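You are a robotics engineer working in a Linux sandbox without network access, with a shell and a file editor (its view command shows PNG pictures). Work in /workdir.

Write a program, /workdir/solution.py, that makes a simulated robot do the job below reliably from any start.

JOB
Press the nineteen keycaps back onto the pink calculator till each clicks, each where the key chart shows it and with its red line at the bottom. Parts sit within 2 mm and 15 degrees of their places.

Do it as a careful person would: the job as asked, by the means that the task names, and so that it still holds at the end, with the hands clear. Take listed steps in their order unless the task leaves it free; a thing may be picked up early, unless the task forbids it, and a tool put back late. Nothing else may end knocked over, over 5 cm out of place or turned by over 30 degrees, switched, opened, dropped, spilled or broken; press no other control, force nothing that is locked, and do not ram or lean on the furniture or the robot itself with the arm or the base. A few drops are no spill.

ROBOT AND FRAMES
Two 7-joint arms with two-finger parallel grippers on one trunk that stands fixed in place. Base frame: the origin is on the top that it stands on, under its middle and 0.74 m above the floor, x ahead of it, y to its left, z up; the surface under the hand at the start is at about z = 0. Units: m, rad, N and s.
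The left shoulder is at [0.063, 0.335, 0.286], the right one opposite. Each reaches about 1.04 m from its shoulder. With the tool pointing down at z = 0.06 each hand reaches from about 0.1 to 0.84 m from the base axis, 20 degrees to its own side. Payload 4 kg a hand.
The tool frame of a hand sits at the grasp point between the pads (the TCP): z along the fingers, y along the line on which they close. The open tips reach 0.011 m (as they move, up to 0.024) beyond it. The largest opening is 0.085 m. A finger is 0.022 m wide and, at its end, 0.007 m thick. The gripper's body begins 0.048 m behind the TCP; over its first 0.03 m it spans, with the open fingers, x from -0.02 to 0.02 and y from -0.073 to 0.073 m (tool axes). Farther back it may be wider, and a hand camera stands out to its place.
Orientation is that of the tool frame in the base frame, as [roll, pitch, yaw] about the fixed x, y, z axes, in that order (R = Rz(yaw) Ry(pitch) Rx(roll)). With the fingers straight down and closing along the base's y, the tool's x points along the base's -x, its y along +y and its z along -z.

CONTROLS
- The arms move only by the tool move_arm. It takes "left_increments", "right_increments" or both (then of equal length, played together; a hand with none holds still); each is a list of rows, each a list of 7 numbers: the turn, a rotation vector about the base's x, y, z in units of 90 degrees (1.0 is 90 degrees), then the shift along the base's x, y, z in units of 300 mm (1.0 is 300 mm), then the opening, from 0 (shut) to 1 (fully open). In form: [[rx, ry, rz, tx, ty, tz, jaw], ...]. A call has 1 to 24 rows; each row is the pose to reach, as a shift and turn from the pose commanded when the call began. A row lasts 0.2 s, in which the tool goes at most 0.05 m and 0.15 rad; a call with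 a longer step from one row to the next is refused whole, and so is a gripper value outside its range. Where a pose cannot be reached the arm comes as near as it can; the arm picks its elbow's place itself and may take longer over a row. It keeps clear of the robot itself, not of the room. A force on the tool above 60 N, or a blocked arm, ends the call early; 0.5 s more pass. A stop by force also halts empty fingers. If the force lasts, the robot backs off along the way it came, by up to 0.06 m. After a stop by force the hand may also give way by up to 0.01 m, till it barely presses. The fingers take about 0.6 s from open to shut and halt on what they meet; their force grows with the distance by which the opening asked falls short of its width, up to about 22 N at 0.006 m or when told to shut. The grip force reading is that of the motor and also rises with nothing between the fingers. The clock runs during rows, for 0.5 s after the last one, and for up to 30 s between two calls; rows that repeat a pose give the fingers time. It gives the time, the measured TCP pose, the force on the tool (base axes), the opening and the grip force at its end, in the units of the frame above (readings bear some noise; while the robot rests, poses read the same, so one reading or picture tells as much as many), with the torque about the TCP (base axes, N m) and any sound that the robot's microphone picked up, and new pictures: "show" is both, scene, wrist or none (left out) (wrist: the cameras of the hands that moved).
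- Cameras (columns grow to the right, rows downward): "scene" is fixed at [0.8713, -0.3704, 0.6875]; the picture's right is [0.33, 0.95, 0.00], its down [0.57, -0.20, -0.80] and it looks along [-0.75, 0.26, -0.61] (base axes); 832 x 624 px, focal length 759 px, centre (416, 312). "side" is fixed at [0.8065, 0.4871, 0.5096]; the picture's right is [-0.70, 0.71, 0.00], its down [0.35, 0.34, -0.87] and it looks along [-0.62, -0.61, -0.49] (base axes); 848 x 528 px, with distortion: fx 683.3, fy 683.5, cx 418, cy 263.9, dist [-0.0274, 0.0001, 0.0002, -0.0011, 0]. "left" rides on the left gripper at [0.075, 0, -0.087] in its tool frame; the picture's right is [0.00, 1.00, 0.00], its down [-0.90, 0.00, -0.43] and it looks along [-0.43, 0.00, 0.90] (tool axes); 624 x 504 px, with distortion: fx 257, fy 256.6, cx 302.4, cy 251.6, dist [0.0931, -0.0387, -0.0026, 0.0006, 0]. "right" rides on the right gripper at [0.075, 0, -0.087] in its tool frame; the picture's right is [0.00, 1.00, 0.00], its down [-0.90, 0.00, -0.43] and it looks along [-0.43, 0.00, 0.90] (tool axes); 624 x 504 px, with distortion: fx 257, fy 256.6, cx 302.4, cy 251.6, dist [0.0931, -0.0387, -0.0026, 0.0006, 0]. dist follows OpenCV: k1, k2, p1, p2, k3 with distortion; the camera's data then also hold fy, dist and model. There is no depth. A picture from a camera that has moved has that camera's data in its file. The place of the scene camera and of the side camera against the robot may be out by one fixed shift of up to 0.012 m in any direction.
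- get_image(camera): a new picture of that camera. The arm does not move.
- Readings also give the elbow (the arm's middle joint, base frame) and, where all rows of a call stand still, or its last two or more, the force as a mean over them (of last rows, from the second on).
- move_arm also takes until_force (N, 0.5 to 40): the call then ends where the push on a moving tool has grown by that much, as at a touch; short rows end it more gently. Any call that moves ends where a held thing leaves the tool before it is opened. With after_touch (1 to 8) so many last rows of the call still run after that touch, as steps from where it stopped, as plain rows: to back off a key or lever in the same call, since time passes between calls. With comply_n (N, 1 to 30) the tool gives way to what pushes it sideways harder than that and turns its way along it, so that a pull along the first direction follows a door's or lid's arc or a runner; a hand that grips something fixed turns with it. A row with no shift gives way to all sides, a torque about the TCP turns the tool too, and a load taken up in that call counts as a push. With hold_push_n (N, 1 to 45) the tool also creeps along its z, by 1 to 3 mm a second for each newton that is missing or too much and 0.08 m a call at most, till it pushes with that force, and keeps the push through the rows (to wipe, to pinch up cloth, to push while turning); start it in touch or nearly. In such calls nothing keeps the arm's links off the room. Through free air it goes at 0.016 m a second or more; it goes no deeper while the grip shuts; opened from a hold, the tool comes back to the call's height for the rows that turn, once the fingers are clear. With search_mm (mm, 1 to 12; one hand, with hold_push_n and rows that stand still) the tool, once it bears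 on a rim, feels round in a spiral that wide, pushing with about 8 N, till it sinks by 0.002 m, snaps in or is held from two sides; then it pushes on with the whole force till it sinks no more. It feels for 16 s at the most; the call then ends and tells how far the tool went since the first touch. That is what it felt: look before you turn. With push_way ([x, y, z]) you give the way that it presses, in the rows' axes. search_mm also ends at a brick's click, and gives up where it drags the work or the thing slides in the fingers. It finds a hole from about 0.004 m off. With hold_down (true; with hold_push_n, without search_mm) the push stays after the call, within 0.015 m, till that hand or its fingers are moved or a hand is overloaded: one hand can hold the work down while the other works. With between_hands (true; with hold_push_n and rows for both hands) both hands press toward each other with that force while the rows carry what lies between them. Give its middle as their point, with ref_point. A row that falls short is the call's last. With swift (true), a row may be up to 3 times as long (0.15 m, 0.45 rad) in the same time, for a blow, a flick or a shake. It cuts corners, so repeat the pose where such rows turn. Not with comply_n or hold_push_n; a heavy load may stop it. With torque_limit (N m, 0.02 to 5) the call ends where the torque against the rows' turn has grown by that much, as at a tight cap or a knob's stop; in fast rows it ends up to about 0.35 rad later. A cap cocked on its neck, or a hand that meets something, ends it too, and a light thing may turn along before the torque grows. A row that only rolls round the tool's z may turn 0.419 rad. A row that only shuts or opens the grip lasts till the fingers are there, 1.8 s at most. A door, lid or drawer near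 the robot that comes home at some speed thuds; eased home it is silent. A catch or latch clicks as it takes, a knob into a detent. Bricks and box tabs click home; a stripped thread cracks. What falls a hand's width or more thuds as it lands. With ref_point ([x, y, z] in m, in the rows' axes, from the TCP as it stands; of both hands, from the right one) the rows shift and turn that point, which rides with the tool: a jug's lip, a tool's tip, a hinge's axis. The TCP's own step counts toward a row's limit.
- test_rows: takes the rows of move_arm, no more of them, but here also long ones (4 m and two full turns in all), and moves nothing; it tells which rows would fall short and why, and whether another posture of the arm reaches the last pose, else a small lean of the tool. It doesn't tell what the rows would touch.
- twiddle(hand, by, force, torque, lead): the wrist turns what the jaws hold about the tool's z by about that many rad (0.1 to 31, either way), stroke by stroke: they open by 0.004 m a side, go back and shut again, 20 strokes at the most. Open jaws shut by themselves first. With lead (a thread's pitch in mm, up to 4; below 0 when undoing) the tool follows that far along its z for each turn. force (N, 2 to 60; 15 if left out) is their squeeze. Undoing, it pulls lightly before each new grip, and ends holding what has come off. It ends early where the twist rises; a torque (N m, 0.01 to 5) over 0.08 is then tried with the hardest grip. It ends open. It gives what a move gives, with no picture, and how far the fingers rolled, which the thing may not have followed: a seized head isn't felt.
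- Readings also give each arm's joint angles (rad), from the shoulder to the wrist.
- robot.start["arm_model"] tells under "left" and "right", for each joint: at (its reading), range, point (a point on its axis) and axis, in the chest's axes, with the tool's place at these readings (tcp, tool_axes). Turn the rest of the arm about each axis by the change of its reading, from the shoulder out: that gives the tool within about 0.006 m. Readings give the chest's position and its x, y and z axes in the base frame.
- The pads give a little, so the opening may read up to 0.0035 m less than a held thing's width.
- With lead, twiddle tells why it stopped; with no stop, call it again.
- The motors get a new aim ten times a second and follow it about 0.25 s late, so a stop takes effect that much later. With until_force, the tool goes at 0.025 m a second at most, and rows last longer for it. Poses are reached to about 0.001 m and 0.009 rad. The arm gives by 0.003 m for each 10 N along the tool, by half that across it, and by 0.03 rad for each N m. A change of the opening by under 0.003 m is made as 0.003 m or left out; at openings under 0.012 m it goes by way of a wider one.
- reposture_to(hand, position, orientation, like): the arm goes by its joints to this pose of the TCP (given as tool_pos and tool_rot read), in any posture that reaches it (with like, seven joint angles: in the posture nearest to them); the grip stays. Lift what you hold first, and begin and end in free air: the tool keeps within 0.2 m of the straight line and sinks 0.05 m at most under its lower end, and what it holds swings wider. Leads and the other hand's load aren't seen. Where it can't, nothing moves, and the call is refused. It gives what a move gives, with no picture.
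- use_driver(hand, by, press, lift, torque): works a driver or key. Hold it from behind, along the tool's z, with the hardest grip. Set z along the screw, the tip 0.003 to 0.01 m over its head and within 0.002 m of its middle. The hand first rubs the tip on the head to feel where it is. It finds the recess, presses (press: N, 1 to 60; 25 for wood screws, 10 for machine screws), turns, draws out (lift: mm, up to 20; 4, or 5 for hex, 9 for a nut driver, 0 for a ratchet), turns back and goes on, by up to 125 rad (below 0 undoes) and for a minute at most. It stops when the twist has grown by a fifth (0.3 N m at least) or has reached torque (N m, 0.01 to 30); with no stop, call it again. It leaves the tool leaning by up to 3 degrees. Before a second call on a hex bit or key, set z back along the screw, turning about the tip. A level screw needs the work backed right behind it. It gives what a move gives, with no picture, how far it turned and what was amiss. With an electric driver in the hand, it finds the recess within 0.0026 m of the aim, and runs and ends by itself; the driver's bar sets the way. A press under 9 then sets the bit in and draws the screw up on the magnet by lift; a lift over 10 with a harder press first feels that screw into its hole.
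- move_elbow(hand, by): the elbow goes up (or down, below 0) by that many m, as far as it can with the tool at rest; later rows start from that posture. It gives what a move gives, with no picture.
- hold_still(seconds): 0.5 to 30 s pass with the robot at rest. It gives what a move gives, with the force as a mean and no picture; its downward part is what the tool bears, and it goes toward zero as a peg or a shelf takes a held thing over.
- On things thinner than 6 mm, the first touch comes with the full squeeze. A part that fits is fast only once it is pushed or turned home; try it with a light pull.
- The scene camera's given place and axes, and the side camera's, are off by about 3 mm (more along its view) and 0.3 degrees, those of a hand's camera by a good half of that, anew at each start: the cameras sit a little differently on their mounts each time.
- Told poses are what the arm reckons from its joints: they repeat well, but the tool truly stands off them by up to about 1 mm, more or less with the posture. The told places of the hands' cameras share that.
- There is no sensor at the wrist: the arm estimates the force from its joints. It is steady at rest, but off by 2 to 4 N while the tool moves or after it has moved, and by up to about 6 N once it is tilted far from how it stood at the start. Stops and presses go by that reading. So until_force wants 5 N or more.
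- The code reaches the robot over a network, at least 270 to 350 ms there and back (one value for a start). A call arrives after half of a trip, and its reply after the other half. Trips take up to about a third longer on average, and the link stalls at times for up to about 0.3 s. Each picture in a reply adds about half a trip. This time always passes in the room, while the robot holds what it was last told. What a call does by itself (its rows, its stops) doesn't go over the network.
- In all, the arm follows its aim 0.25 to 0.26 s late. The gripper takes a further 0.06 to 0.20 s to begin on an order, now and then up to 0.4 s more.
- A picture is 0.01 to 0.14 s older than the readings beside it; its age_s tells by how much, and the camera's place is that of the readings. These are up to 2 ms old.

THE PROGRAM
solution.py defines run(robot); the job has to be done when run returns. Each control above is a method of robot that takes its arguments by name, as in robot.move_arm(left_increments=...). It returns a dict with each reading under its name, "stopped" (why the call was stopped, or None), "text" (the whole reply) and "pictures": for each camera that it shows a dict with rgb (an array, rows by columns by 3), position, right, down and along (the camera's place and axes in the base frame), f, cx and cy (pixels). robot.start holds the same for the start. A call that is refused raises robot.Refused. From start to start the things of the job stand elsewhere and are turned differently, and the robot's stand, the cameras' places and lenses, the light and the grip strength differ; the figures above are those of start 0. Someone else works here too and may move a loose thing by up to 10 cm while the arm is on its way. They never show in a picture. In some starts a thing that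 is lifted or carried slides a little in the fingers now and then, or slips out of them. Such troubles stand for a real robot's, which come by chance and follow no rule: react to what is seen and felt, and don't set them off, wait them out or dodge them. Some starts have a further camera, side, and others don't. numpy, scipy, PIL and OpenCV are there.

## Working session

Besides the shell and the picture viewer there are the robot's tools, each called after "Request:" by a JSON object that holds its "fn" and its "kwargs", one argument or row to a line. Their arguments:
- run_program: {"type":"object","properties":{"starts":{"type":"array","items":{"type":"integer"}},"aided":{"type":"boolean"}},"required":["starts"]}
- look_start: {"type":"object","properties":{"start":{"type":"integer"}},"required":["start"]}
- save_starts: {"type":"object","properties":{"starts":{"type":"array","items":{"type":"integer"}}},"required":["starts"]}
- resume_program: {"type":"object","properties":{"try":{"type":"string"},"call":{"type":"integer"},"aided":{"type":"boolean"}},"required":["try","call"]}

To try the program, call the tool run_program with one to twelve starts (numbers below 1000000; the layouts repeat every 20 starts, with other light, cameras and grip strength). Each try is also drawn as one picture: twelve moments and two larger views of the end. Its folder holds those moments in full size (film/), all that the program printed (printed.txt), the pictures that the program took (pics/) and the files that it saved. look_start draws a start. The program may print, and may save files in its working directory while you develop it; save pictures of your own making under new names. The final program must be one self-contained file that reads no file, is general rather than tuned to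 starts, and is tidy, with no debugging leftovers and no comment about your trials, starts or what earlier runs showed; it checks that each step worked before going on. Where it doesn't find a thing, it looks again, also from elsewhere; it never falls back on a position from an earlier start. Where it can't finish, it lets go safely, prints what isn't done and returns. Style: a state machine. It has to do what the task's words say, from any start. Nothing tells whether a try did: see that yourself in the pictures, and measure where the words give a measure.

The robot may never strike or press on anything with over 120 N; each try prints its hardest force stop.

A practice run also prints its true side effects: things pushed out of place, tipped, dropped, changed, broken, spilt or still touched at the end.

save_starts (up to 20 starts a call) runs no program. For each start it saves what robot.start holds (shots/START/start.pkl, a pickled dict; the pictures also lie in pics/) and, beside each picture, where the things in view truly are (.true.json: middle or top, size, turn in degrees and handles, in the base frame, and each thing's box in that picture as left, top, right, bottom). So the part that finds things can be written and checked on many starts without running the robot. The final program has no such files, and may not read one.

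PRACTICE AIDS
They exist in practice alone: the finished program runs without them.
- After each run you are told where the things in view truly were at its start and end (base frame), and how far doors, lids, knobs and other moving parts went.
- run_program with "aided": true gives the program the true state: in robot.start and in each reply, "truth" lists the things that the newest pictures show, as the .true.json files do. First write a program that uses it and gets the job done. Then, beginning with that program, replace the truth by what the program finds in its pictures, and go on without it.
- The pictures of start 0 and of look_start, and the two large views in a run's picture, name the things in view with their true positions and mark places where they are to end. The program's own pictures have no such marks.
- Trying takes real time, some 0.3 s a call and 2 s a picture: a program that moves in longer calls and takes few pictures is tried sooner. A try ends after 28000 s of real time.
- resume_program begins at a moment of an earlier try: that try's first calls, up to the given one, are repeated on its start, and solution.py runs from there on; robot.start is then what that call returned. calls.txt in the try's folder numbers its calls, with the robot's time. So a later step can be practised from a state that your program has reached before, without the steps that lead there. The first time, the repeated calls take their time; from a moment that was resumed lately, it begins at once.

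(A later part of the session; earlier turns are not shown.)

```bash
cd /workdir; sed -n 400,900p work/final.py
```

```text
KEY_OFFSETS = KEY_PITCH * np.array([((ROWS - 1) / 2 - row, (COLS - 1) / 2 - col, 0.0)
                                    for row in range(ROWS) for col in range(COLS)])


@dataclass
class Board:
    """The keyboard: the middle of its keys, and the way towards its display."""
    middle: np.ndarray
    yaw: float

    def keys(self, z):
        return at_height(self.middle, z) + KEY_OFFSETS @ spin(self.yaw).T

    def outline(self, z, margin):
        corners = [(along, across, z) for along in (BOARD_FRONT - margin, BOARD_BACK + margin)
                   for across in (-BOARD_SIDE - margin, BOARD_SIDE + margin)]
        return self.middle + corners @ spin(self.yaw).T

    def covers(self, points, margin=0.0):
        along, across, _ = np.moveaxis((points - self.middle) @ spin(self.yaw), -1, 0)
        return (BOARD_FRONT - margin < along) & (along < BOARD_BACK + margin) & (np.abs(across) < BOARD_SIDE + margin)

    def bears(self, cap, key):
        """Whether the cap is that of the key and sits on its stem the right way round."""
        return cap.could_be(key) and gap(cap.place, self.keys(0.0)[key]) < 0.002 and abs(wrap(cap.yaw - self.yaw)) < 0.22


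@dataclass
class Sighting:
    """The keyboard as one picture shows it."""
    board: Board
    stems: dict                 # key -> pixel of its bare stem
    caps: dict                  # key -> the cap that sits at its place


def find_pink(view):
    """The middle of the largest pink patch on the table, if it is large enough for the calculator."""
    step = 0.003
    grid = view.level_grid(0.015, step, 0.45)
    colours = view.colours(grid)
    red, yellow = tints(colours)
    seen = view.shows(grid)
    ground = seen & (colours[..., 1] > np.percentile(colours[..., 1][seen], 60))
    pink = (seen & (red - np.median(red[ground]) > 0.17) & (yellow - np.median(yellow[ground]) < 0.0)
            & (colours[..., 0] > 0.55 * np.median(colours[..., 0][ground])))
    pink = cv2.morphologyEx(pink.astype(np.uint8), cv2.MORPH_OPEN, np.ones((2, 2), np.uint8))
    pink = cv2.morphologyEx(pink, cv2.MORPH_CLOSE, np.ones((9, 9), np.uint8))
    count, labels, stats, _ = cv2.connectedComponentsWithStats(pink)
    if count < 2 or stats[1:, 4].max() * step ** 2 < 0.003:
        return None
    return grid[labels == 1 + stats[1:, 4].argmax()].mean(0)


def find_stems(view):
    """Pixels of the blue stems that stand whole and alone on their dark housings."""
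    rgb = cv2.GaussianBlur(view.rgb, (0, 0), 0.5)
    white = np.percentile(rgb[:int(view.finger_row)].reshape(-1, 3), 90, axis=0)
    blue = rgb[..., 2] / white[2] - rgb[..., 0] / white[0]
    count, labels, stats, _ = cv2.connectedComponentsWithStats((blue > 0.13).astype(np.uint8))
    stems = []
    for i in range(1, count):
        left, top, width, height, area = stats[i]
        if area < 9 or min(left, top) < 2 or left + width > blue.shape[1] - 2 or top + height > blue.shape[0] - 2:
            continue
        box = np.s_[top - 1:top + height + 1, left - 1:left + width + 1]
        peak = blue[box][labels[box] == i].max()
        weight = np.clip(blue[box] / peak * 5 - 1, 0, 1) * cv2.dilate((labels[box] == i).astype(np.uint8), None)
        v, u = np.mgrid[box]
        pixel = np.array([(weight * u).sum(), (weight * v).sum()]) / weight.sum()
        place = view.on_level(pixel, STEM_Z)[0]
        steps = view.pixels(place + np.array([[1e-3, 0, 0], [0, 1e-3, 0], [0, 0, 1e-3]])) - pixel
        outline = 25 * sum(abs(np.linalg.det(steps[list(pair)])) for pair in ((0, 1), (0, 2), (1, 2)))
        if peak > 0.2 and 0.62 < weight.sum() / outline < 1.7 and view.detail(place) > 550 and view.shows(place):
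            stems.append(pixel)
    return np.array(stems).reshape(-1, 2)


def fit_board(guess, stems, caps):
    """Moves a guess onto the stems and caps near its keys; returns it with what it matched."""
    board, at_stem, at_cap = guess, {}, {}
    for tolerance in (0.011, 0.006, 0.003, 0.0018):
        keys = board.keys(0.0)[:, :2]
        at_stem = {int(d.argmin()): i for i, stem in enumerate(stems)
                   if (d := np.linalg.norm(keys - stem[:2], axis=1)).min() < tolerance}
        at_cap = {cap.key: i for i, cap in enumerate(caps) if gap(keys[cap.key], cap.place) < tolerance}
        if len(at_stem) + len(at_cap) < 3:
            return None
        seen = np.array([stems[i][:2] for i in at_stem.values()] + [caps[i].place[:2] for i in at_cap.values()])
        model = KEY_OFFSETS[[*at_stem, *at_cap], :2]
        weight = 1 / (1 + (np.linalg.norm(seen - keys[[*at_stem, *at_cap]], axis=1) / (0.25 * tolerance)) ** 2)
        weight /= weight.sum()
        a, b = (model - weight @ model) @ [1, 1j], (seen - weight @ seen) @ [1, 1j]
        yaw = float(np.angle(weight @ (b * a.conj())))
        board = Board(at_height(weight @ seen - spin(yaw)[:2, :2] @ (weight @ model), 0.0), yaw)
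    return board, at_stem, at_cap


def find_board(view, chart, guess=None):
    """The keyboard from its bare stems and the caps on it; None unless the picture settles it."""
    pixels = find_stems(view)
    stems = view.on_level(pixels, STEM_Z) if len(pixels) else []
    caps = [cap for cap in find_caps(view, chart, SEATED_Z, reach=0.22) if view.shows(cap.place)]
    guesses = [] if guess is None else [guess]
    guesses += [Board(cap.place - spin(cap.yaw) @ KEY_OFFSETS[cap.key], cap.yaw) for cap in caps]
    fits = [fit for fit in (fit_board(g, stems, caps) for g in guesses) if fit]
    if not fits:
        return None
    board, at_stem, at_cap = max(fits, key=lambda fit: len(fit[1]) + 1.5 * len(fit[2]))
    keys = board.keys(SEATED_Z)
    on_keys = {key: cap for key in range(len(keys)) for cap in caps if gap(cap.place, keys[key]) < 0.006}
    unseen = {key for key in np.flatnonzero(view.shows(keys, 25)) if key not in at_stem and key not in on_keys}
    astray = [s for s in stems if board.covers(s, 0.03) and min(gap(s, key) for key in keys) > 0.006]
    if len(at_stem) + len(at_cap) < 5 or astray or len(unseen) > (3 if at_cap else 0):
        return None
    return Sighting(board, {key: pixels[i] for key, i in at_stem.items()}, on_keys)


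def calibrate(views, sightings):
    """The error of a hand camera's mount, from pictures of the keyboard at different turns of the wrist."""
    marks = []
    for view, sighting in zip(views, sightings):
        caps = {key: cap for key, cap in sighting.caps.items() if cap.key == key}
        marks.append((list(sighting.stems) + list(caps), [STEM_Z] * len(sighting.stems) + [SEATED_Z] * len(caps),
                      np.array([*sighting.stems.values(), *(view.pixels(cap.place) for cap in caps.values())])))

    def misses(x):
        keys, result = Board(x[:2], x[2]).keys(0.0), [x[3:6] / 0.005, x[6:] / 0.008]
        for view, (index, heights, pixels) in zip(views, marks):
            view.remount(x[3:])
            result.append((view.pixels(keys[index] + np.outer(heights, UP)) - pixels).ravel())
        return np.concatenate(result)

    first = sightings[0].board
    fit = least_squares(misses, [*first.middle[:2], first.yaw, *np.zeros(6)], loss="soft_l1", f_scale=0.5, x_scale=1e-3)
    return fit.x[3:] if np.median(np.abs(fit.fun)) < 0.5 and np.abs(fit.x[3:6]).max() < 0.007 else None


# ---------------------------------------------------------------------------------------------
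# What stands on the table
# ---------------------------------------------------------------------------------------------

def find_standing(views):
    """Points above the table that the first picture has in common with the others (a plane sweep)."""
    first = views[0]
    size = (first.rgb.shape[1], int(first.finger_row))

    def lens(view):
        return np.array([[view.focal[0], 0, view.centre[0]], [0, view.focal[1], view.centre[1]], [0, 0, 1]])

    def texture(view):
        log = np.log(cv2.GaussianBlur(view.rgb, (0, 0), 0.7) + 25)
        fine = cv2.undistort(log - cv2.GaussianBlur(log, (0, 0), 5), lens(view), view.dist)[:size[1]]
        return np.ascontiguousarray(fine)

    images = [texture(view) for view in views]
    back = first.axes.T @ np.linalg.inv(lens(first))
    drops = 1 / np.linspace(1 / 1.2, 1 / 0.11, 90)
    costs = np.zeros((len(drops), size[1], size[0]), np.float32)
    for cost, drop in zip(costs, drops):
        for view, image in zip(views[1:], images[1:]):
            warp = lens(view) @ view.axes @ (np.eye(3) - np.outer(first.position - view.position, UP) / drop) @ back
            moved = cv2.warpPerspective(image, warp, size, flags=cv2.INTER_LINEAR | cv2.WARP_INVERSE_MAP)
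            cost += cv2.blur(cv2.absdiff(moved, images[0]).sum(-1), (7, 7)) / (len(views) - 1)
    best, lowest = costs.argmin(0), costs.min(0)
    costs[np.abs(np.arange(len(drops), dtype=np.int16)[:, None, None] - best.astype(np.int16)) <= 3] = np.inf
    contrast = cv2.blur(np.abs(images[0]).sum(-1), (7, 7))
    sure = (lowest < 0.72 * costs.min(0)) & (lowest < 0.55 * contrast) & (np.abs(images[0]).sum(-1) > 0.15)
    v, u = np.nonzero(sure)
    rays = np.c_[u, v, np.ones(len(u))] @ back.T
    points = first.position - rays * (drops[best[v, u]] / rays[:, 2])[:, None]
    points = points[(points[:, 2] > 0.022) & (np.linalg.norm(points - first.position, axis=1) < 0.45)]
    points = points[cKDTree(points).query_ball_point(points, 0.007, return_length=True) >= 20]
    points = np.unique(np.round(points / 0.004), axis=0) * 0.004
    floating = (points[:, 2] > 0.07) & (cKDTree(points).query_ball_point(points, 0.03, return_length=True) < 25)
    return points[~floating]


# ---------------------------------------------------------------------------------------------
# Caps that have fallen and lie in any way
# ---------------------------------------------------------------------------------------------

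@dataclass
class Stray:
    middle: np.ndarray
    normal: np.ndarray          # out of its face
    likeness: float
    marks: float


def half_height(normals):
    """How far a cap with this normal reaches below its middle."""
    upright = np.abs(normals[..., 2]).clip(0, 1)
    return CAP_HEIGHT / 2 * upright + CAP_RADIUS * np.sqrt(1 - upright ** 2)


BODY, GOLD, PRINT, SOCKET, BESIDE, RIDGE, HOLE = range(7)


def cap_surface():
    """Samples of a cap: radius, angle, height above its middle, area, facing (up, out), what shows there."""
    samples = []
    for up, zones in ((1, ((0, 4, 4, PRINT), (4, 7, 8, PRINT), (7, 9, 14, BODY), (9, 10, 20, GOLD), (11, 13, 14, BESIDE))),
                      (-1, ((0, 2.4, 4, SOCKET), (3.6, 7, 8, BODY), (7, 8.8, 14, BODY), (8.8, 10, 20, BODY), (11, 13, 14, BESIDE)))):
        for inner, outer, count, kind in zones:
            samples += [((inner + outer) / 2, 2 * np.pi * k / count, 5.5 * up, np.pi * (outer ** 2 - inner ** 2) / count, up, 0, kind)
                        for k in range(count)]
    for low, high, kind in ((-8.5, -6.5, BESIDE), (-5.5, -4, BODY), (-4, 0, BODY), (0, 3, BODY), (3.7, 5.5, GOLD), (6.5, 8.5, BESIDE)):
        samples += [(10, np.pi * (k + 0.5) / 9, (low + high) / 2, (high - low) * 10 * np.pi / 9, 0, 1, kind) for k in range(18)]
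    return np.array(samples).T * np.array([1e-3, 1, 1e-3, 1 / (100 * np.pi), 1, 1, 1])[:, None]


class Clues:
    """For each pixel of a picture, how much it speaks for each part of a cap other than those with these faces."""
    SURFACE = cap_surface()
    KINDS = SURFACE[-1].astype(int)

    def __init__(self, view, board, faces):
        self.view = view
        rgb = cv2.GaussianBlur(view.rgb, (0, 0), 0.7)
        maps = np.stack([np.log(rgb[..., 1] + 15.0), *tints(rgb)], -1)
        plain = maps[:int(view.finger_row)].reshape(-1, 3)
        plain = plain[plain[:, 1] < np.percentile(plain[:, 1], 10) + 0.12]
        light, red, yellow = np.moveaxis(maps - np.median(plain[plain[:, 0] > np.median(plain[:, 0])], axis=0), -1, 0)
        yellow = yellow + 0.08 * np.minimum(light, 0)
        calculator = self.painted([board.outline(HOUSING_Z, -0.004)])
        round_about = cv2.medianBlur((np.where(red < 0.15, yellow, 0.0) * 500).clip(0, 255).astype(np.uint8), 71) / 500
        warmth = yellow + 0.35 * red.clip(0, 0.15) + np.where(calculator, 0.08, -round_about)
        cream = np.minimum.reduce([(warmth - 0.012) / 0.04, (red + 0.06) / 0.03,
                                   (0.25 + yellow - red) / 0.08, (light + 1.2) / 0.25]).clip(0, 1)
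        glare = np.minimum((light - light.max() + 0.07) / 0.03,
                           (cv2.morphologyEx(light, cv2.MORPH_TOPHAT, np.ones((35, 35), np.uint8)) - 0.03) / 0.04)
        cream = np.maximum(cream, glare.clip(0, 1))
        gold = np.minimum((yellow - 0.14) / 0.1, (red + 0.02) / 0.03).clip(0, 1)
        dark = ((cv2.dilate(light, np.ones((15, 15), np.uint8)) - light - 0.5) / 0.4).clip(0, 1)
        filled = cv2.morphologyEx(cream, cv2.MORPH_CLOSE, np.ones((11, 11), np.uint8))
        new = 1 - self.painted([ring(face, 0.0106) + ring(face - CAP_HEIGHT * UP, 0.0106) for face in faces])
        inner = self.painted([ring(face, 0.0078) for face in faces])
        off_rims = 1 + inner - self.painted([ring(face, 0.011) + ring(face - 0.003 * UP, 0.011) for face in faces])
        ridge = cv2.morphologyEx(yellow, cv2.MORPH_TOPHAT, disc(11)) * (red > -0.05)
        hole = cv2.morphologyEx(light, cv2.MORPH_BLACKHAT, disc(17)) * (1 - inner)
        self.gains = np.dstack([cream * (1 + new) - 1 - gold, cream * (1 + new) - 2 + gold * (1 + 3 * off_rims),
                                filled * (1 + new) - 1 - 2 * gold, 2 * dark * (2 - inner) - 2, -cream * new,
                                cv2.dilate(ridge, None), cv2.dilate(hole, None)]).astype(np.float32)

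    def painted(self, shapes):
        mask = np.zeros(self.view.rgb.shape[:2], np.float32)
        for points in shapes:
            cv2.fillConvexPoly(mask, cv2.convexHull(self.view.pixels(points).round().astype(np.int32)), 1.0)
        return mask

    def gain(self, points, kinds):
        u, v = np.moveaxis(self.view.pixels(points).round().astype(int), -1, 0)
        return self.gains[v.clip(0, self.gains.shape[0] - 1), u.clip(0, self.gains.shape[1] - 1), kinds]

    def sample(self, middles, normals):
        """The points on caps with these middles and normals, and how much of each the camera sees."""
        radius, angle, height, area, up, out, _ = self.SURFACE
        back = unit(self.view.position - middles)
        across = unit(np.cross(normals, back))
        axes = np.stack([across, np.cross(normals, across), normals], 1)
        points = np.c_[radius * np.cos(angle), radius * np.sin(angle), height] @ axes + middles[:, None]
        shown = np.einsum("nij,nj->ni", axes, back) @ [out * np.cos(angle), out * np.sin(angle), up]
        return points, shown.clip(0) * area

    def likeness(self, middles, normals):
        """How well such caps explain the picture; about 1 for a true one."""
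        points, weights = self.sample(middles, normals)
        return (self.gain(points, self.KINDS) * weights).sum(1)

    def marks(self, middle, normal):
        """How plainly the cap's thin gold rim and its dark socket show; above 1 on a true one."""
        points, weights = self.sample(middle[None], normal[None])
        return [(self.gain(points, sign) * weights)[0, self.KINDS == kind].sum() / (weights[0, self.KINDS == kind].sum() + 0.025) / least
                for kind, sign, least in ((GOLD, RIDGE, 0.09), (SOCKET, HOLE, 0.33))]


def fit_stray(clues, start, board, mounted):
    """The cap that best explains the pictures near a place, by rounds of random change and choice."""
    random = np.random.default_rng(0)
    poses = np.r_[start, 0.0, 0.0, 0.0][None]
    for count, shift, turn in ((2500, 0.003, 1.0), *((500, 0.002 * 0.75 ** k, 0.35 * 0.75 ** k) for k in range(7))):
        changed = poses[np.arange(count) % len(poses)] + random.normal(size=(count, 6)) * np.repeat([shift, turn], 3)
        poses = np.vstack([poses[:-1], changed])
        poses[:, 3:] = unit(poses[:, 3:])
        low = half_height(poses[:, 3:])
        on_caps = np.linalg.norm(poses[:, None, :2] - board.keys(0.0)[list(mounted), :2], axis=2).min(1, initial=1.0) < 0.012
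        floor = np.maximum.reduce([low, (DECK_Z + np.maximum(low, CAP_RADIUS)) * board.covers(poses[:, :3], -0.004),
                                   (SEATED_Z + CAP_HEIGHT / 2) * on_caps])
        poses[:, 2] = poses[:, 2].clip(floor, low + DISPLAY_Z)
        scores = np.mean([clue.likeness(poses[:, :3], poses[:, 3:]) for clue in clues], axis=0)
        if not board.covers(start, 0.012):
            scores -= 0.25 * np.abs(poses[:, 5]) * np.hypot(poses[:, 3], poses[:, 4]) + 15 * (poses[:, 2] - low)
        poses = poses[np.argsort(-scores)[:40]]
    middle, normal = poses[0, :3], poses[0, 3:]
    return Stray(middle, normal, float(scores.max()), np.mean([clue.marks(middle, normal) for clue in clues], axis=0).max())


def find_strays(clues, board, mounted):
    """The caps that the clues of one or more pictures point to, the plainest first."""
    views, step = [clue.view for clue in clues], 0.003
    grid = views[0].level_grid(0.0, step, 0.25)
    on_board = board.covers(grid)
    best, places = np.zeros(grid.shape[:2], np.float32), grid.copy()
    for z, where in ((0.008, ~on_board), (0.026, board.covers(grid, 0.006)), (0.033, on_board), (0.040, on_board)):
        level = grid + z * UP
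        shown = np.array([view.shows(level, 12) for view in views])
        gains = np.array([cv2.blur(clue.gain(level, PRINT), (5, 5)) for clue in clues])
        filled = (gains * shown).sum(0) / shown.sum(0).clip(1) * where
        places[filled > best] = level[filled > best]
        best = np.maximum(best, filled).astype(np.float32)
    score = cv2.filter2D(best, -1, ring_kernel(step, (0.0, 0.003), [(0.018, 0.026)]))
    starts = [places[i, j] for i, j in peaks(score, 5, 0.15)[:14]]
    fits = [fit_stray([clue for clue in clues if clue.view.shows(start, 12)], start, board, mounted)
            for start in starts if any(view.shows(start, 12) for view in views)]
    strays = []
    for stray in sorted(fits, key=lambda fit: -fit.likeness):
        if stray.likeness > 0.15 and stray.marks > 1 and all(np.linalg.norm(stray.middle - other.middle) > 0.01 for other in strays):
            strays.append(stray)
    return strays


# ---------------------------------------------------------------------------------------------
# The arms
# ---------------------------------------------------------------------------------------------

FULL_OPENING = 0.085
TIP_REACH = 0.0243             # the finger tips beyond the TCP, when nearly shut
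WRIST_BACK = 0.3338            # the wrist's centre behind the finger tips
WRIST_RANGE = (0.243, 0.730)   # its distance from the shoulder
UPPER_ARM, FOREARM = 0.421, 0.314
CAMERA = np.array([0.075, 0.0, -0.111])     # the hand's camera from the finger tips, in tool axes
ELBOW_UP = (0.36, 0.0, 1.3, 0.0, 1.48)      # the five middle joints in the posture that all plans assume
ROW_SHIFT, ROW_TURN, CALL_ROWS = 0.045, 0.14, 20


@dataclass
class Pose:
    """Fingers down: the point between their tips, their turn, and their lean about the closing line.

    At yaw 0 the camera is on the robot's side; a lean above 0 raises the camera.
    """
    tip: np.ndarray
    yaw: float
    lean: float = 0.0

    @property
    def axes(self):
        c, s = np.cos(self.lean), np.sin(self.lean)
        return spin(self.yaw) @ np.array([[-c, 0, -s], [0, 1, 0], [s, 0, -c]])

    @property
    def tcp(self):
        return self.tip - TIP_REACH * self.axes[:, 2]

    def shifted(self, shift):
        return Pose(self.tip + shift, self.yaw, self.lean)

    def at(self, z):
        return Pose(at_height(self.tip, z), self.yaw, self.lean)

    def close_to(self, other):
        """Whether this pose is much like the other, or lies under it."""
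        return (gap(self.tip, other.tip) < 0.02 and self.tip[2] < other.tip[2] + 0.02
                and abs(wrap(self.yaw - other.yaw)) < 0.4 and abs(self.lean - other.lean) < 0.05)


class Dropped(Exception):
    """The held cap has left the fingers."""


class Arm:
    """One arm, moved by absolute poses."""

    def __init__(self, robot, name):
        self.robot, self.name = robot, name
        self.reply = robot.start
        model = robot.start["arm_model"][name]
        self.shoulder = np.array(robot.start["chest position"]) + model["point"][1] @ np.array(robot.start["chest axes"])
        self.side = np.sign(self.shoulder[1])
        self.mount = np.zeros(6)
        self.jaw = self.opening
        self.aim = self.tool
        self.barred = []            # poses that proved out of reach
        self.holding = False
        self.clicked = False        # whether a click was heard since this was last cleared

    @property
    def tool(self):
        """The measured place and axes of the TCP."""
        return (np.array(self.reply[f"{self.name}_tool_pos"]),
                Rotation.from_euler("xyz", self.reply[f"{self.name}_tool_rot"]).as_matrix())

    @property
    def pose(self):
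        place, axes = self.tool
        return Pose(place + TIP_REACH * axes[:, 2], np.arctan2(-axes[0, 1], axes[1, 1]), np.arctan2(axes[2, 0], -axes[2, 2]))

    @property
    def opening(self):
        return self.reply[f"{self.name}_opening"]

    @property
    def flipped(self):
        """Whether the forearm has rolled over, as it may where the wrist passes near its straight position."""
        return abs(self.reply[f"{self.name}_joint angles"][4]) > 2.1

    @property
    def view(self):
        return View(self.reply["pictures"][self.name], self.mount)

    def polar(self, pose):
        """A pose as seen from the shoulder: distance, bearing, height, the wrist's twist, lean."""
        x, y, _ = pose.tip - self.shoulder
        bearing = np.arctan2(y, x)
        return np.array([np.hypot(x, y), bearing, pose.tip[2], (pose.yaw - bearing) % (2 * np.pi), pose.lean])

    def reaches(self, pose, reserve=1.0):
        """Whether the pose is in reach, with this share of the reserve that plans keep."""
        wrist = pose.tip - WRIST_BACK * pose.axes[:, 2] - self.shoulder
        distance, bearing = np.linalg.norm(wrist), np.arctan2(wrist[1], wrist[0])
        if min(distance - WRIST_RANGE[0], WRIST_RANGE[1] - distance, np.hypot(*wrist[:2]) - 0.185) <= 0.015 * reserve:
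            return False
        twist = (pose.yaw - bearing) % (2 * np.pi)
        slope = (np.arccos((distance ** 2 + FOREARM ** 2 - UPPER_ARM ** 2) / (2 * distance * FOREARM))
                 - np.arcsin(wrist[2] / distance))
        bend = -pose.axes[:, 2] @ (np.sin(slope) * heading(bearing) + np.cos(slope) * UP)
        return (abs(twist - np.pi) < np.pi - 0.1 - 0.4 * reserve and bend > 0.05 + 0.3 * abs(pose.lean)
                and not any(pose.close_to(other) for other in self.barred))

    def rest(self, outwards):
        """A pose up and aside, out of the other arm's way."""
        bearing = outwards * self.side
        return Pose(at_height(self.shoulder + 0.42 * heading(bearing), 0.33), bearing + np.clip(self.polar(self.pose)[3], 1.0, 5.2))

    def sweep(self, start, end, fine=1):
        """Poses a row apart along an arc round the shoulder, on which the wrist stays in its range."""
        a, b = self.polar(start), self.polar(end)
        change = b - a
        shift = np.linalg.norm([change[0], change[1] * max(a[0], b[0]), change[2]]) + TIP_REACH * abs(change[4])
        count = int(fine * max(shift / ROW_SHIFT, np.hypot(change[1] + change[3], change[4]) / ROW_TURN)) + 1
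        return [Pose(at_height(self.shoulder + distance * heading(bearing), z), twist + bearing, lean)
                for distance, bearing, z, twist, lean in np.linspace(a, b, count + 1)[1:]]

    def path(self, stops, start=None):
        poses = []
        for stop in stops:
            poses += self.sweep(poses[-1] if poses else start or self.pose, stop)
        return poses

    def rows(self, poses):
        place, axes = self.aim
        rows, last = [], np.zeros(3)
        for pose in poses:
            turn = Rotation.from_matrix(pose.axes @ axes.T).as_rotvec()
            last = min((turn + 2 * np.pi * k * unit(turn) for k in (0, -1, 1)), key=lambda same: np.linalg.norm(same - last))
            rows.append(np.r_[last / (np.pi / 2), (pose.tcp - place) / 0.3, min(self.jaw / FULL_OPENING, 1.0)].tolist())
        first = np.array(rows[0][:6])
        steps = int(max(np.linalg.norm(first[:3]) * np.pi / 2 / ROW_TURN, np.linalg.norm(first[3:]) * 0.3 / ROW_SHIFT) / 1.05) + 1
        lead_in = [[*(first * k / steps).tolist(), rows[0][6]] for k in range(1, min(steps, 4))]
        return {f"{self.name}_increments": lead_in + rows}

    def can_play(self, poses):
        stride = len(poses) // CALL_ROWS + 1
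        return "every row is in reach" in self.robot.test_rows(**self.rows(poses[::-stride][::-1]))["text"]

    def play(self, poses, look=False, **options):
        """Plays poses as rows; tells whether they ran to their end."""
        for first in range(0, len(poses), CALL_ROWS):
            part = poses[first:first + CALL_ROWS]
            if look and first + CALL_ROWS >= len(poses):
                part, options = part + part[-1:], {**options, "show": "wrist"}
            self.reply = self.robot.move_arm(**self.rows(part), **options)
            text = self.reply["text"]
            stopped = self.reply["stopped"] or "out of reach" in text
            self.aim = self.tool if stopped else (part[-1].tcp, part[-1].axes)
            self.clicked |= "snap" in text
            if self.holding and (self.opening < CAP_HEIGHT / 2 or "left the tool" in text):
                self.holding = False
                raise Dropped
            if stopped:
                return False
        return True

    def settle(self):
        """In free air: takes the measured pose for the commanded one where the arm has fallen short of it."""
        (place, axes), (aim_place, aim_axes) = self.tool, self.aim
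        if np.linalg.norm(place - aim_place) > 0.003 or Rotation.from_matrix(axes @ aim_axes.T).magnitude() > 0.03:
            self.aim = self.tool

    def move(self, *stops, jaw=None, look=False, **options):
        self.jaw = self.jaw if jaw is None else jaw
        return self.play(self.path(stops), look, **options)

    def reposture(self, pose):
        """Goes to a pose by the joints, into the usual posture; tells whether that could be done."""
        _, bearing, _, twist, _ = self.polar(pose)
        try:
            self.reply = self.robot.reposture_to(
                hand=self.name, position=pose.tcp.tolist(), orientation=Rotation.from_matrix(pose.axes).as_euler("xyz").tolist(),
                like=[float(-self.side * bearing), *ELBOW_UP, float(self.side * (np.pi - twist))])
        except self.robot.Refused:
```

```bash
cd /workdir; sed -n 900,1300p work/final.py
```

```text
        except self.robot.Refused:
            return False
        self.aim, self.barred = (pose.tcp, pose.axes), []
        self.settle()
        return not self.reply["stopped"]


# ---------------------------------------------------------------------------------------------
# What is known of the table, and the room that a hand needs on it
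# ---------------------------------------------------------------------------------------------

PICK_JAW, RELEASE_JAW = 0.030, 0.026
PAD_HALF_WIDTH = 0.011
SURVEYED_AREA, SPREAD = ((0.0, -0.40), (0.60, 0.52)), 0.43

# A cap that is home: its rim with some play, and its whole shell for fingers that reach down beside it.
CAP_RIM = np.array(ring(SEATED_Z * UP, CAP_RADIUS + 0.0012))
CAP_SHELL = np.vstack([ring((SEATED_Z - down) * UP, share * CAP_RADIUS, round(32 * share))
                       for share, down in ((0.25, 0), (0.5, 0), (0.75, 0), (1, 0), (1, 0.003), (1, 0.006))])


def marked(points, margin):
    """Obstacles are rows of x, y, z and the distance to keep from that point."""
    points = np.reshape(points, (-1, 3))
    return np.c_[points, np.full(len(points), margin)]


def patch(origin, along, across, step):
    """Points on a rectangle, given by a corner and its two sides."""
    a, b = (np.linspace(0, 1, int(np.linalg.norm(side) / step) + 2) for side in (along, across))
    return origin + a[:, None, None] * along + b[None, :, None] * across


def robot_body(arms):
    """The feet of the arms, and the mast between them with its bracket."""
    feet = [ring(at_height(arm.shoulder, z), 0.047) for arm in arms for z in (0.03, 0.1, 0.2, 0.3)]
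    mast = [ring(np.array([x, 0.0, z]), radius) for x, z, radius in (
        (0.0, 0.04, 0.048), (0.0, 0.1, 0.04), (-0.02, 0.15, 0.018), (-0.04, 0.2, 0.018), (-0.07, 0.3, 0.018))]
    bracket = patch(np.array([0.01, -0.026, 0.1]), np.array([0.06, 0, 0]), np.array([0, 0.052, 0]), 0.015)
    return np.vstack([marked(feet, 0.015), marked(mast, 0.004), marked(bracket, -0.0002)])


def beyond_hand(pose, obstacles, jaw):
    """For each part of the hand and each obstacle: how far this lies behind it, before it, beside it and under it."""
    half = jaw / 2
    rear, front, side, foot = np.array([                 # towards the camera, sideways, above the tips
        (-0.011, 0.011, half + 0.0075, 0.0),             # pads
        (-0.014, 0.014, half + 0.016, 0.020),            # fingers
        (-0.020, 0.020, half + 0.034, 0.037),
        (-0.020, 0.020, 0.068, 0.060),
        (-0.040, 0.040, 0.045, 0.085),                   # body
        (0.000, 0.100, 0.025, 0.088),                    # camera
        (-0.048, 0.098, 0.048, 0.150)]).T[:, :, None]    # wrist
    x, y, z = ((obstacles[:, :3] - pose.tip) @ pose.axes).T
    return rear - x, x - front, np.abs(y) - side, foot + z


def clearance(pose, obstacles, jaw=PICK_JAW):
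    """The room to spare round the hand at this pose, and on its way there along the fingers."""
    behind, before, beside, under = beyond_hand(pose, obstacles, jaw)
    outside = np.maximum([np.maximum(behind, before), beside, under], 0.0)
    return float((np.linalg.norm(outside, axis=0).min(0) - obstacles[:, 3]).min(initial=1.0))


def plunges(pose, obstacles, jaw, asides):
    """How far, up to 0.01, the hand can advance along its fingers after each of these shifts towards its camera."""
    behind, before, beside, under = beyond_hand(pose, obstacles, jaw)
    near = np.maximum.reduce([behind + asides.min(), before - asides.max(), beside, under - 0.01]) < obstacles[:, 3]
    margin = obstacles[np.nonzero(near)[1], 3]
    off = np.hypot(np.maximum(behind[near] + asides[:, None], before[near] - asides[:, None]).clip(0), beside[near].clip(0))
    return np.where(off < margin, under[near] - np.sqrt(np.abs(margin ** 2 - off ** 2)), 0.01).min(1, initial=0.01)


def in_sight(pose, target, obstacles):
    """Whether nothing tall stands between the hand's camera and the target."""
    line = pose.tip + pose.axes @ CAMERA - target
    offsets = obstacles[obstacles[:, 2] > 0.045, :3] - target
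    feet = (offsets @ line / (line @ line)).clip(0, 1)[:, None] * line
    return np.linalg.norm(offsets - feet, axis=1).min(initial=1.0) > 0.016


class Table:
    """What the pictures have shown so far."""

    def __init__(self, arms):
        self.chart = None
        self.board = None
        self.mounted = set()        # keys whose cap is home
        self.loose = []             # caps that lie face up on the table
        self.strays = []            # caps that lie in some other way
        self.spots = []             # places where caps have lain, so where the table is bare and level
        self.standing = np.zeros((0, 3))
        self.robot = robot_body(arms)
        self.area = np.array(SURVEYED_AREA)     # the corners of the area over which the hands may look round

    def take_in(self, calculator):
        """Widens the area to as far beside the calculator as its caps and its chart may lie."""
        self.area[:, 1] = min(self.area[0, 1], calculator[1] - SPREAD), max(self.area[1, 1], calculator[1] + SPREAD)

    def holds(self, point, margin=0.0):
        return bool(np.all((self.area[0] - margin < point[:2]) & (point[:2] < self.area[1] + margin)))

    def tall(self, but=None):
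        """The obstacles that a travelling hand may meet."""
        parts = [self.robot, marked(self.standing, 0.007), marked(self.standing * [1, 1, 0.4], 0.003),
                 marked([stray.middle for stray in self.strays if stray is not but], CAP_RADIUS + 0.003)]
        if self.chart:
            up, left, _ = self.chart.axes
            corner = self.chart.origin - 0.056 * up - CHART_HALF_WIDTH * left
            parts.append(marked(patch(corner, 0.146 * up, 2 * CHART_HALF_WIDTH * left, 0.008), 0.004))
        return np.vstack(parts)

    def over_keys(self, but=None):
        """The obstacles for a hand that sets a cap on its stem, or reaches for one that lies among the keys."""
        shape = CAP_SHELL if but is not None and self.board.covers(but.middle) else CAP_RIM
        return np.vstack([self.tall(but), marked(self.board.keys(0.0)[list(self.mounted), None] + shape, 0.0002)])

    def obstacles(self, but=None):
        """All obstacles but one cap."""
        along, across = spin(self.board.yaw).T[:2]
        corner = self.board.middle - BOARD_SIDE * across + HOUSING_Z * UP
        deck = patch(corner + BOARD_FRONT * along, (DISPLAY_FRONT - BOARD_FRONT) * along, 2 * BOARD_SIDE * across, 0.008)
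        display = patch(corner + DISPLAY_FRONT * along, (BOARD_BACK - DISPLAY_FRONT) * along + (DISPLAY_Z - HOUSING_Z) * UP,
                        2 * BOARD_SIDE * across, 0.008)
        caps = [at_height(cap.place, CAP_RADIUS) for cap in self.loose if cap is not but]
        return np.vstack([self.over_keys(but), marked(deck, 0.002), marked(display, 0.002),
                          marked(self.board.keys(STEM_Z), 0.003), marked(caps, CAP_RADIUS + 0.0015)])

    def note_board(self, view):
        sighting = find_board(view, self.chart, self.board)
        if sighting:
            if self.board is None:
                self.mounted = {key for key, cap in sighting.caps.items() if sighting.board.bears(cap, key)}
            self.board = sighting.board
            self.mounted -= set(sighting.stems)
            margin = np.where(self.standing[:, 2] < DISPLAY_Z + 0.015, 0.015, -0.005)
            self.standing = self.standing[~self.board.covers(self.standing, margin)]
        return sighting

    def lying(self, view):
        """The caps that the view shows face up on the table."""
        return [cap for cap in find_caps(view, self.chart, CAP_HEIGHT)
                if abs(rim_height(view, cap.place) - CAP_HEIGHT) < 0.06 * view.position[2]
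                and not self.board.covers(view.on_level(view.pixels(cap.place), SEATED_Z)[0], -0.008)]

    def seated(self, view):
        """The caps that the view shows plainly where they were pressed home."""
        return [cap for cap in find_caps(view, self.chart, SEATED_Z)
                if cap.key in self.mounted and cap.fit > 0.88 and self.board.bears(cap, cap.key)]

    def strays_in(self, views):
        """The caps in the views that neither lie face up on the table nor are home."""
        caps = sorted((cap for view in views for cap in self.lying(view) + self.seated(view)), key=lambda cap: -cap.detail)
        faces = [cap.place for i, cap in enumerate(caps) if all(gap(cap.place, other.place) > 0.01 for other in caps[:i])]
        return [stray for stray in find_strays([Clues(view, self.board, faces) for view in views], self.board, self.mounted)
                if stray.normal[2] < 0.85 or all(np.linalg.norm(stray.middle - cap.middle) > 0.007 for cap in self.loose)]

    def note_caps(self, view):
        for cap in self.lying(view):
            itself = (np.linalg.norm(self.standing[:, :2] - cap.place[:2], axis=1) < 0.026) & (self.standing[:, 2] < 0.04)
            self.standing = self.standing[~itself]
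            there = [old for old in self.loose if gap(old.place, cap.place) < 0.014]
            if there and there[0].detail > 1.15 * cap.detail and gap(there[0].place, cap.place) < 0.006:
                continue
            self.loose = [old for old in self.loose if gap(old.place, cap.place) >= 0.014
                          and not (old.key == cap.key and old.sure and cap.sure)] + [cap]
            if all(gap(spot, cap.place) > 0.015 for spot in self.spots):
                self.spots.append(at_height(cap.place, 0.0))

    def forget(self, cap):
        self.loose = [other for other in self.loose if other is not cap]
        self.strays = [other for other in self.strays if other is not cap]

    def complete(self):
        """Whether each cap is known to be somewhere."""
        return len({cap.key for cap in self.loose if cap.sure} | self.mounted) + len(self.strays) >= KEYS

    def wanted(self):
        """The loose caps paired with the bare keys that they are most like."""
        keys = [key for key in range(KEYS) if key not in self.mounted]
        if not self.loose or not keys:
            return []
        caps, columns = linear_sum_assignment([cap.fits[keys] for cap in self.loose], maximize=True)
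        pairs = [(self.loose[i], self.loose[i].key if self.loose[i].sure else keys[j]) for i, j in zip(caps, columns)]
        return [(cap, key) for cap, key in pairs if key in keys]


# ---------------------------------------------------------------------------------------------
# Planning
# ---------------------------------------------------------------------------------------------

CRUISE_Z = 0.048               # at this height the tips and a held cap pass over the calculator
STRAY_Z = 0.066                # the same for a cap that is held in any way
SURVEY_Z = 0.25
DRAG_Z = 0.0338                # shut tips bear on a cap that lies on top of a stem, but cannot press it home
YAWS = np.linspace(-np.pi, np.pi, 24, endpoint=False)
LEANS = np.array([-0.5, -0.25, 0.0, 0.25, 0.5, 0.7, 0.9])

# How far the tips reach down a cap, and the height of its face when they let it go on the stem.
# The shallow grip keeps the tips above neighbours that leave no room for a finger.
DEEP, SHALLOW = (0.0075, RESTING_Z + 0.0017), (0.0035, SEATED_Z + 0.004)


@dataclass
class Grip:
    """A way to hold a cap."""
    arm: Arm
    cap: "Cap | Stray"
    key: int                    # None for a stray
    pose: Pose
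    release: float = None       # the face's height on the stem; None for a grip that is of no use there
    jaw: float = PICK_JAW
    drag: np.ndarray = None     # the way to draw the cap, for a grip that only bears on it

    @property
    def cruise(self):
        return STRAY_Z if self.key is None else CRUISE_Z

    def carried_to(self, place, yaw):
        """The hand's pose that brings the cap's face to this place and turn."""
        turn = yaw - self.cap.yaw
        return Pose(place + spin(turn) @ (self.pose.tip - self.cap.place), self.pose.yaw + turn, self.pose.lean)

    def on_stem(self, board):
        return self.carried_to(board.keys(self.release)[self.key], board.yaw)


def boxed_in(key):
    """Whether a key is one of the few that, left to the last, leave all others room for a deep grip."""
    return all(index % 2 for index in divmod(key, COLS))


def lifted(pose, z=CRUISE_Z):
    """The pose drawn back along the fingers, or as nearly so as leads it up steeply, to this height."""
    back = -Pose(pose.tip, pose.yaw, np.clip(pose.lean, -0.5, 0.5)).axes[:, 2]
    return pose.shifted((z - pose.tip[2]) / back[2] * back)


def workable(arm, pose, reserve=1.0):
    return arm.reaches(pose, reserve) and arm.reaches(lifted(pose), reserve)


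def nearby(obstacles, point):
    return obstacles[np.linalg.norm(obstacles[:, :2] - point[:2], axis=1) < 0.3]


def effort(arm, pose):
    """A cost for the wrist's turn and bend, and for the hand's way to a pose."""
    now, twist = arm.pose, arm.polar(pose)[3]
    return 0.25 * abs(twist - arm.polar(now)[3]) + pose.lean * np.cos(twist) + 3.0 * gap(pose.tip, now.tip)


def direct_grips(table, arm, cap, key):
    """Upright grips, with their costs, from which this arm brings the cap to its stem."""
    board = table.board
    obstacles, over_keys = nearby(table.obstacles(but=cap), cap.place), nearby(table.over_keys(), board.middle)
    tall = nearby(table.tall(), board.middle)
    for yaw in YAWS:
        for penalty, (depth, release) in ((0.0, DEEP), (1.8, SHALLOW)):
            grip = Grip(arm, cap, key, Pose(cap.place - depth * UP, yaw), release)
            goal = grip.on_stem(board)
            if workable(arm, grip.pose) and workable(arm, goal) and (play := clearance(goal, over_keys, RELEASE_JAW)) > 0:
                room = min(clearance(grip.pose, obstacles), clearance(goal, tall, RELEASE_JAW))
                keys_in_view = min((board.middle - goal.tip) @ goal.axes[:, 0], 0.0)
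                if room > 0:
                    yield (effort(arm, grip.pose) + penalty - 150 * min(room, 0.008) - 600 * min(play, 0.002)
                           - 10 * keys_in_view), grip
                    break


def righted(grip, leans):
    """How near to lying face up the cap comes if it is set down at each of these leans: 0 to 1."""
    normal = grip.pose.axes.T @ grip.cap.normal
    upward = np.sin(leans) * normal[0] - np.cos(leans) * normal[2]
    return np.interp(upward, [-1.0, -0.5, -0.25, 0.0, 0.5, 0.75, 1.0], [0.0, 0.05, 0.42, 0.5, 0.5, 0.92, 1.0])


def weakness(normal, asides, aheads):
    """How insecure grips are, by the pads' purchase and the cap's slope under them; all in tool axes from its middle."""
    if abs(normal[1]) > 0.7:
        holds, slopes = np.array(ring(np.zeros(3), CAP_RADIUS, 24))[:, :2], 0.0
    else:
        x, z = unit(normal[[0, 2]])
        slopes, heights = np.reshape(np.meshgrid(np.linspace(-0.8, 0.8, 9), np.linspace(-0.5, 0.5, 5)), (2, -1))
        holds = np.c_[CAP_HEIGHT * heights, CAP_RADIUS * np.sin(slopes)] @ [[x, z], [-z, x]]
    purchase = np.minimum(PAD_HALF_WIDTH - np.abs(holds[:, 0] - asides[:, None]), aheads[:, None] - holds[:, 1])
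    return (np.interp(1e3 * purchase, [-1, 0, 1, 2, 3.5, 5, 8], [30, 16, 8, 3.5, 1.5, 0.6, 0]) + 19 * slopes ** 2).min(1)


def relay_grips(table, arm, cap, key=None):
    """Grips, with their costs, that serve to bring a cap to a better place or the right way up.

    Among the keys, where no finger has room, a leaning one still gets down with its corner.
    """
    obstacles, asides = nearby(table.obstacles(but=cap), cap.middle), np.arange(-16, 17) * 1e-3
    below = min(half_height(cap.normal) - 0.002, cap.middle[2] - HOUSING_Z * table.board.covers(cap.middle))
    for lean, yaw in product(LEANS, YAWS + table.board.yaw):
        pose = Pose(cap.middle, yaw, lean)
        normal = cap.normal @ pose.axes
        misfit = abs(normal[1]) * np.hypot(normal[0], normal[2])
        if misfit > 0.25 or not workable(arm, pose):
            continue
        jaw = min(2 * half_height(np.roll(normal, 1)) + 0.010, PICK_JAW)
        deepest = np.minimum((below + asides * np.sin(lean) - PAD_HALF_WIDTH * abs(np.sin(lean))) / np.cos(lean), 0.004)
        for spare in (0.005, 0.0015, 0.0):
            aheads = np.minimum(plunges(pose, obstacles + [0, 0, 0, spare], jaw, asides), deepest)
            flaws = weakness(normal, asides, aheads) + 1e4 * asides ** 2
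            best = flaws.argmin()
            if flaws[best] < 24:
                grip = Grip(arm, cap, key, pose.shifted(pose.axes @ [asides[best], 0.0, aheads[best]]), jaw=jaw)
                cramp = np.interp(clearance(grip.pose, obstacles, jaw), [0.0, 0.0015, 0.012], [4.0, 2.0, 0.0])
                yield (effort(arm, grip.pose) + flaws[best] + cramp + 2 * abs(lean) + 8 * misfit
                       - 12 * righted(grip, LEANS).max()), grip


def drags(table, arm, stray):
    """Ways, with their costs, for shut fingers to draw a cap that hangs aslant from a bare stem up onto it."""
    upper = stray.normal * np.sign(stray.normal[2])
    top = stray.middle + CAP_HEIGHT / 2 * upper + CAP_RADIUS * unit(UP - upper[2] * upper)
    for key, stem in enumerate(table.board.keys(DRAG_Z)):
        way = unit(at_height(stem - stray.middle, 0.0))
        if key in table.mounted or gap(stem, stray.middle) > 0.016 or not -0.85 < way @ upper < -0.2 or not 0 < top[2] - DRAG_Z + 0.001 < 0.006:
            continue
        for yaw in np.arctan2(way[1], way[0]) + np.add.outer([0, np.pi], [-0.3, 0.0, 0.3]).ravel():
            start = Pose(at_height(top - 0.008 * way, DRAG_Z), yaw)
            grip = Grip(arm, stray, None, start, jaw=0.0, drag=stem + 0.004 * way - start.tip)
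            if workable(arm, start) and min(clearance(pose, table.tall(stray), 0.0) for pose in (start, start.shifted(grip.drag))) > 0:
                yield effort(arm, start) + 9 + 3 * abs(way @ start.axes[:, 1]) - 12 * righted(grip, LEANS).max(), grip


def accessible(table, arms, key):
    """Whether a hand can come down on the stem of this key at all."""
    depth, release = SHALLOW
    tip, obstacles = table.board.keys(release - depth)[key], nearby(table.over_keys(), table.board.middle)
    return any(workable(arm, Pose(tip, yaw)) and clearance(Pose(tip, yaw), obstacles, RELEASE_JAW) > 0
               for arm in arms for yaw in YAWS)


def free_spots(table, start, room):
    """The spots with so much room round them, those on the way from start to the keyboard first."""
    obstacles = table.obstacles()
    spots = [spot for spot in table.spots
             if (np.linalg.norm(obstacles[:, :2] - spot[:2], axis=1) - obstacles[:, 3]).min() > room]
    return sorted(spots, key=lambda spot: gap(spot, start) + gap(spot, table.board.middle))


def stopovers(table, arms, grip):
    """Poses that set a held cap down, first those after which it can be gripped for its stem."""
    obstacles, others = table.obstacles(), []
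    for spot in free_spots(table, grip.arm.pose.tip, 0.022):
        for turn in sorted(YAWS[::2], key=abs):
            cap = replace(grip.cap, place=at_height(spot, CAP_HEIGHT), yaw=grip.cap.yaw + turn)
            pose = grip.carried_to(cap.place, cap.yaw)
            if workable(grip.arm, pose) and clearance(pose, nearby(obstacles, spot)) > 0.004:
                if any(any(direct_grips(table, arm, cap, grip.key)) for arm in arms):
                    yield pose
                    break
                others.append(pose)
    yield from others


def rightings(table, grip):
    """Poses that set a stray cap down, first those that bring it nearest to lying face up."""
    arm, obstacles, options = grip.arm, table.obstacles(), []
    for spot in free_spots(table, arm.pose.tip, 0.022)[:12]:
        around = nearby(obstacles, spot)
        for (lean, worth), yaw in product(zip(LEANS, righted(grip, LEANS)), YAWS[::2]):
            turn = Pose(spot, yaw, lean).axes @ grip.pose.axes.T
            tip = at_height(spot, half_height(turn @ grip.cap.normal)) + turn @ (grip.pose.tip - grip.cap.middle)
            pose = Pose(at_height(tip, max(tip[2], 0.0007 + PAD_HALF_WIDTH * abs(np.sin(lean)))), yaw, lean)
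            if workable(arm, pose) and (room := clearance(pose, around)) > 0.004:
                options.append((effort(arm, pose) - 100 * min(room, 0.015) + abs(lean) - 20 * worth, pose))
    return [pose for _, pose in sorted(options, key=lambda option: option[0])]


def viewpoints(table, arm, target, height, past):
    """Poses, with their costs, that show the target clear of the fingers; these stand so far past it."""
    tall = nearby(table.tall(), target)
    for rise, aside in [(rise, aside) for rise in (0.0, 0.05, 0.11) for aside in (0.0, -0.07, 0.07)]:
        for yaw in YAWS:
            pose = Pose(at_height(target + spin(yaw) @ [past, aside, 0.0], height + rise), yaw)
            if (table.holds(pose.tip, 0.03) and table.holds(pose.tip + pose.axes @ CAMERA, 0.03) and arm.reaches(pose)
                    and clearance(pose, tall) > 0.012 and in_sight(pose, target, tall)):
                yield effort(arm, pose) + 25 * rise + 12 * abs(aside), pose


def routes(table, arm, goal):
    """Ways to a pose, first the lowest that keeps well clear of what stands on the table."""
    start, tall = arm.pose, table.tall()
    ways = []
    for height in (CRUISE_Z, 0.08, 0.12, 0.16, 0.2, SURVEY_Z):
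        a, b = (pose.at(max(pose.tip[2], height)) for pose in (start, goal))
        room = min(clearance(pose, tall) for pose in [a, *arm.sweep(a, b, fine=3)])
        stops = [pose for pose, near in ((a, start), (b, goal)) if pose.tip[2] > near.tip[2] + 0.003] + [goal]
        ways.append((0.03 * height - min(room, 0.015), room, stops))
        if room > 0.015:
            break
    ways.sort(key=lambda way: way[0])
    return [arm.path(stops) for rank, (_, room, stops) in enumerate(ways) if rank == 0 or room > 0.002]
```

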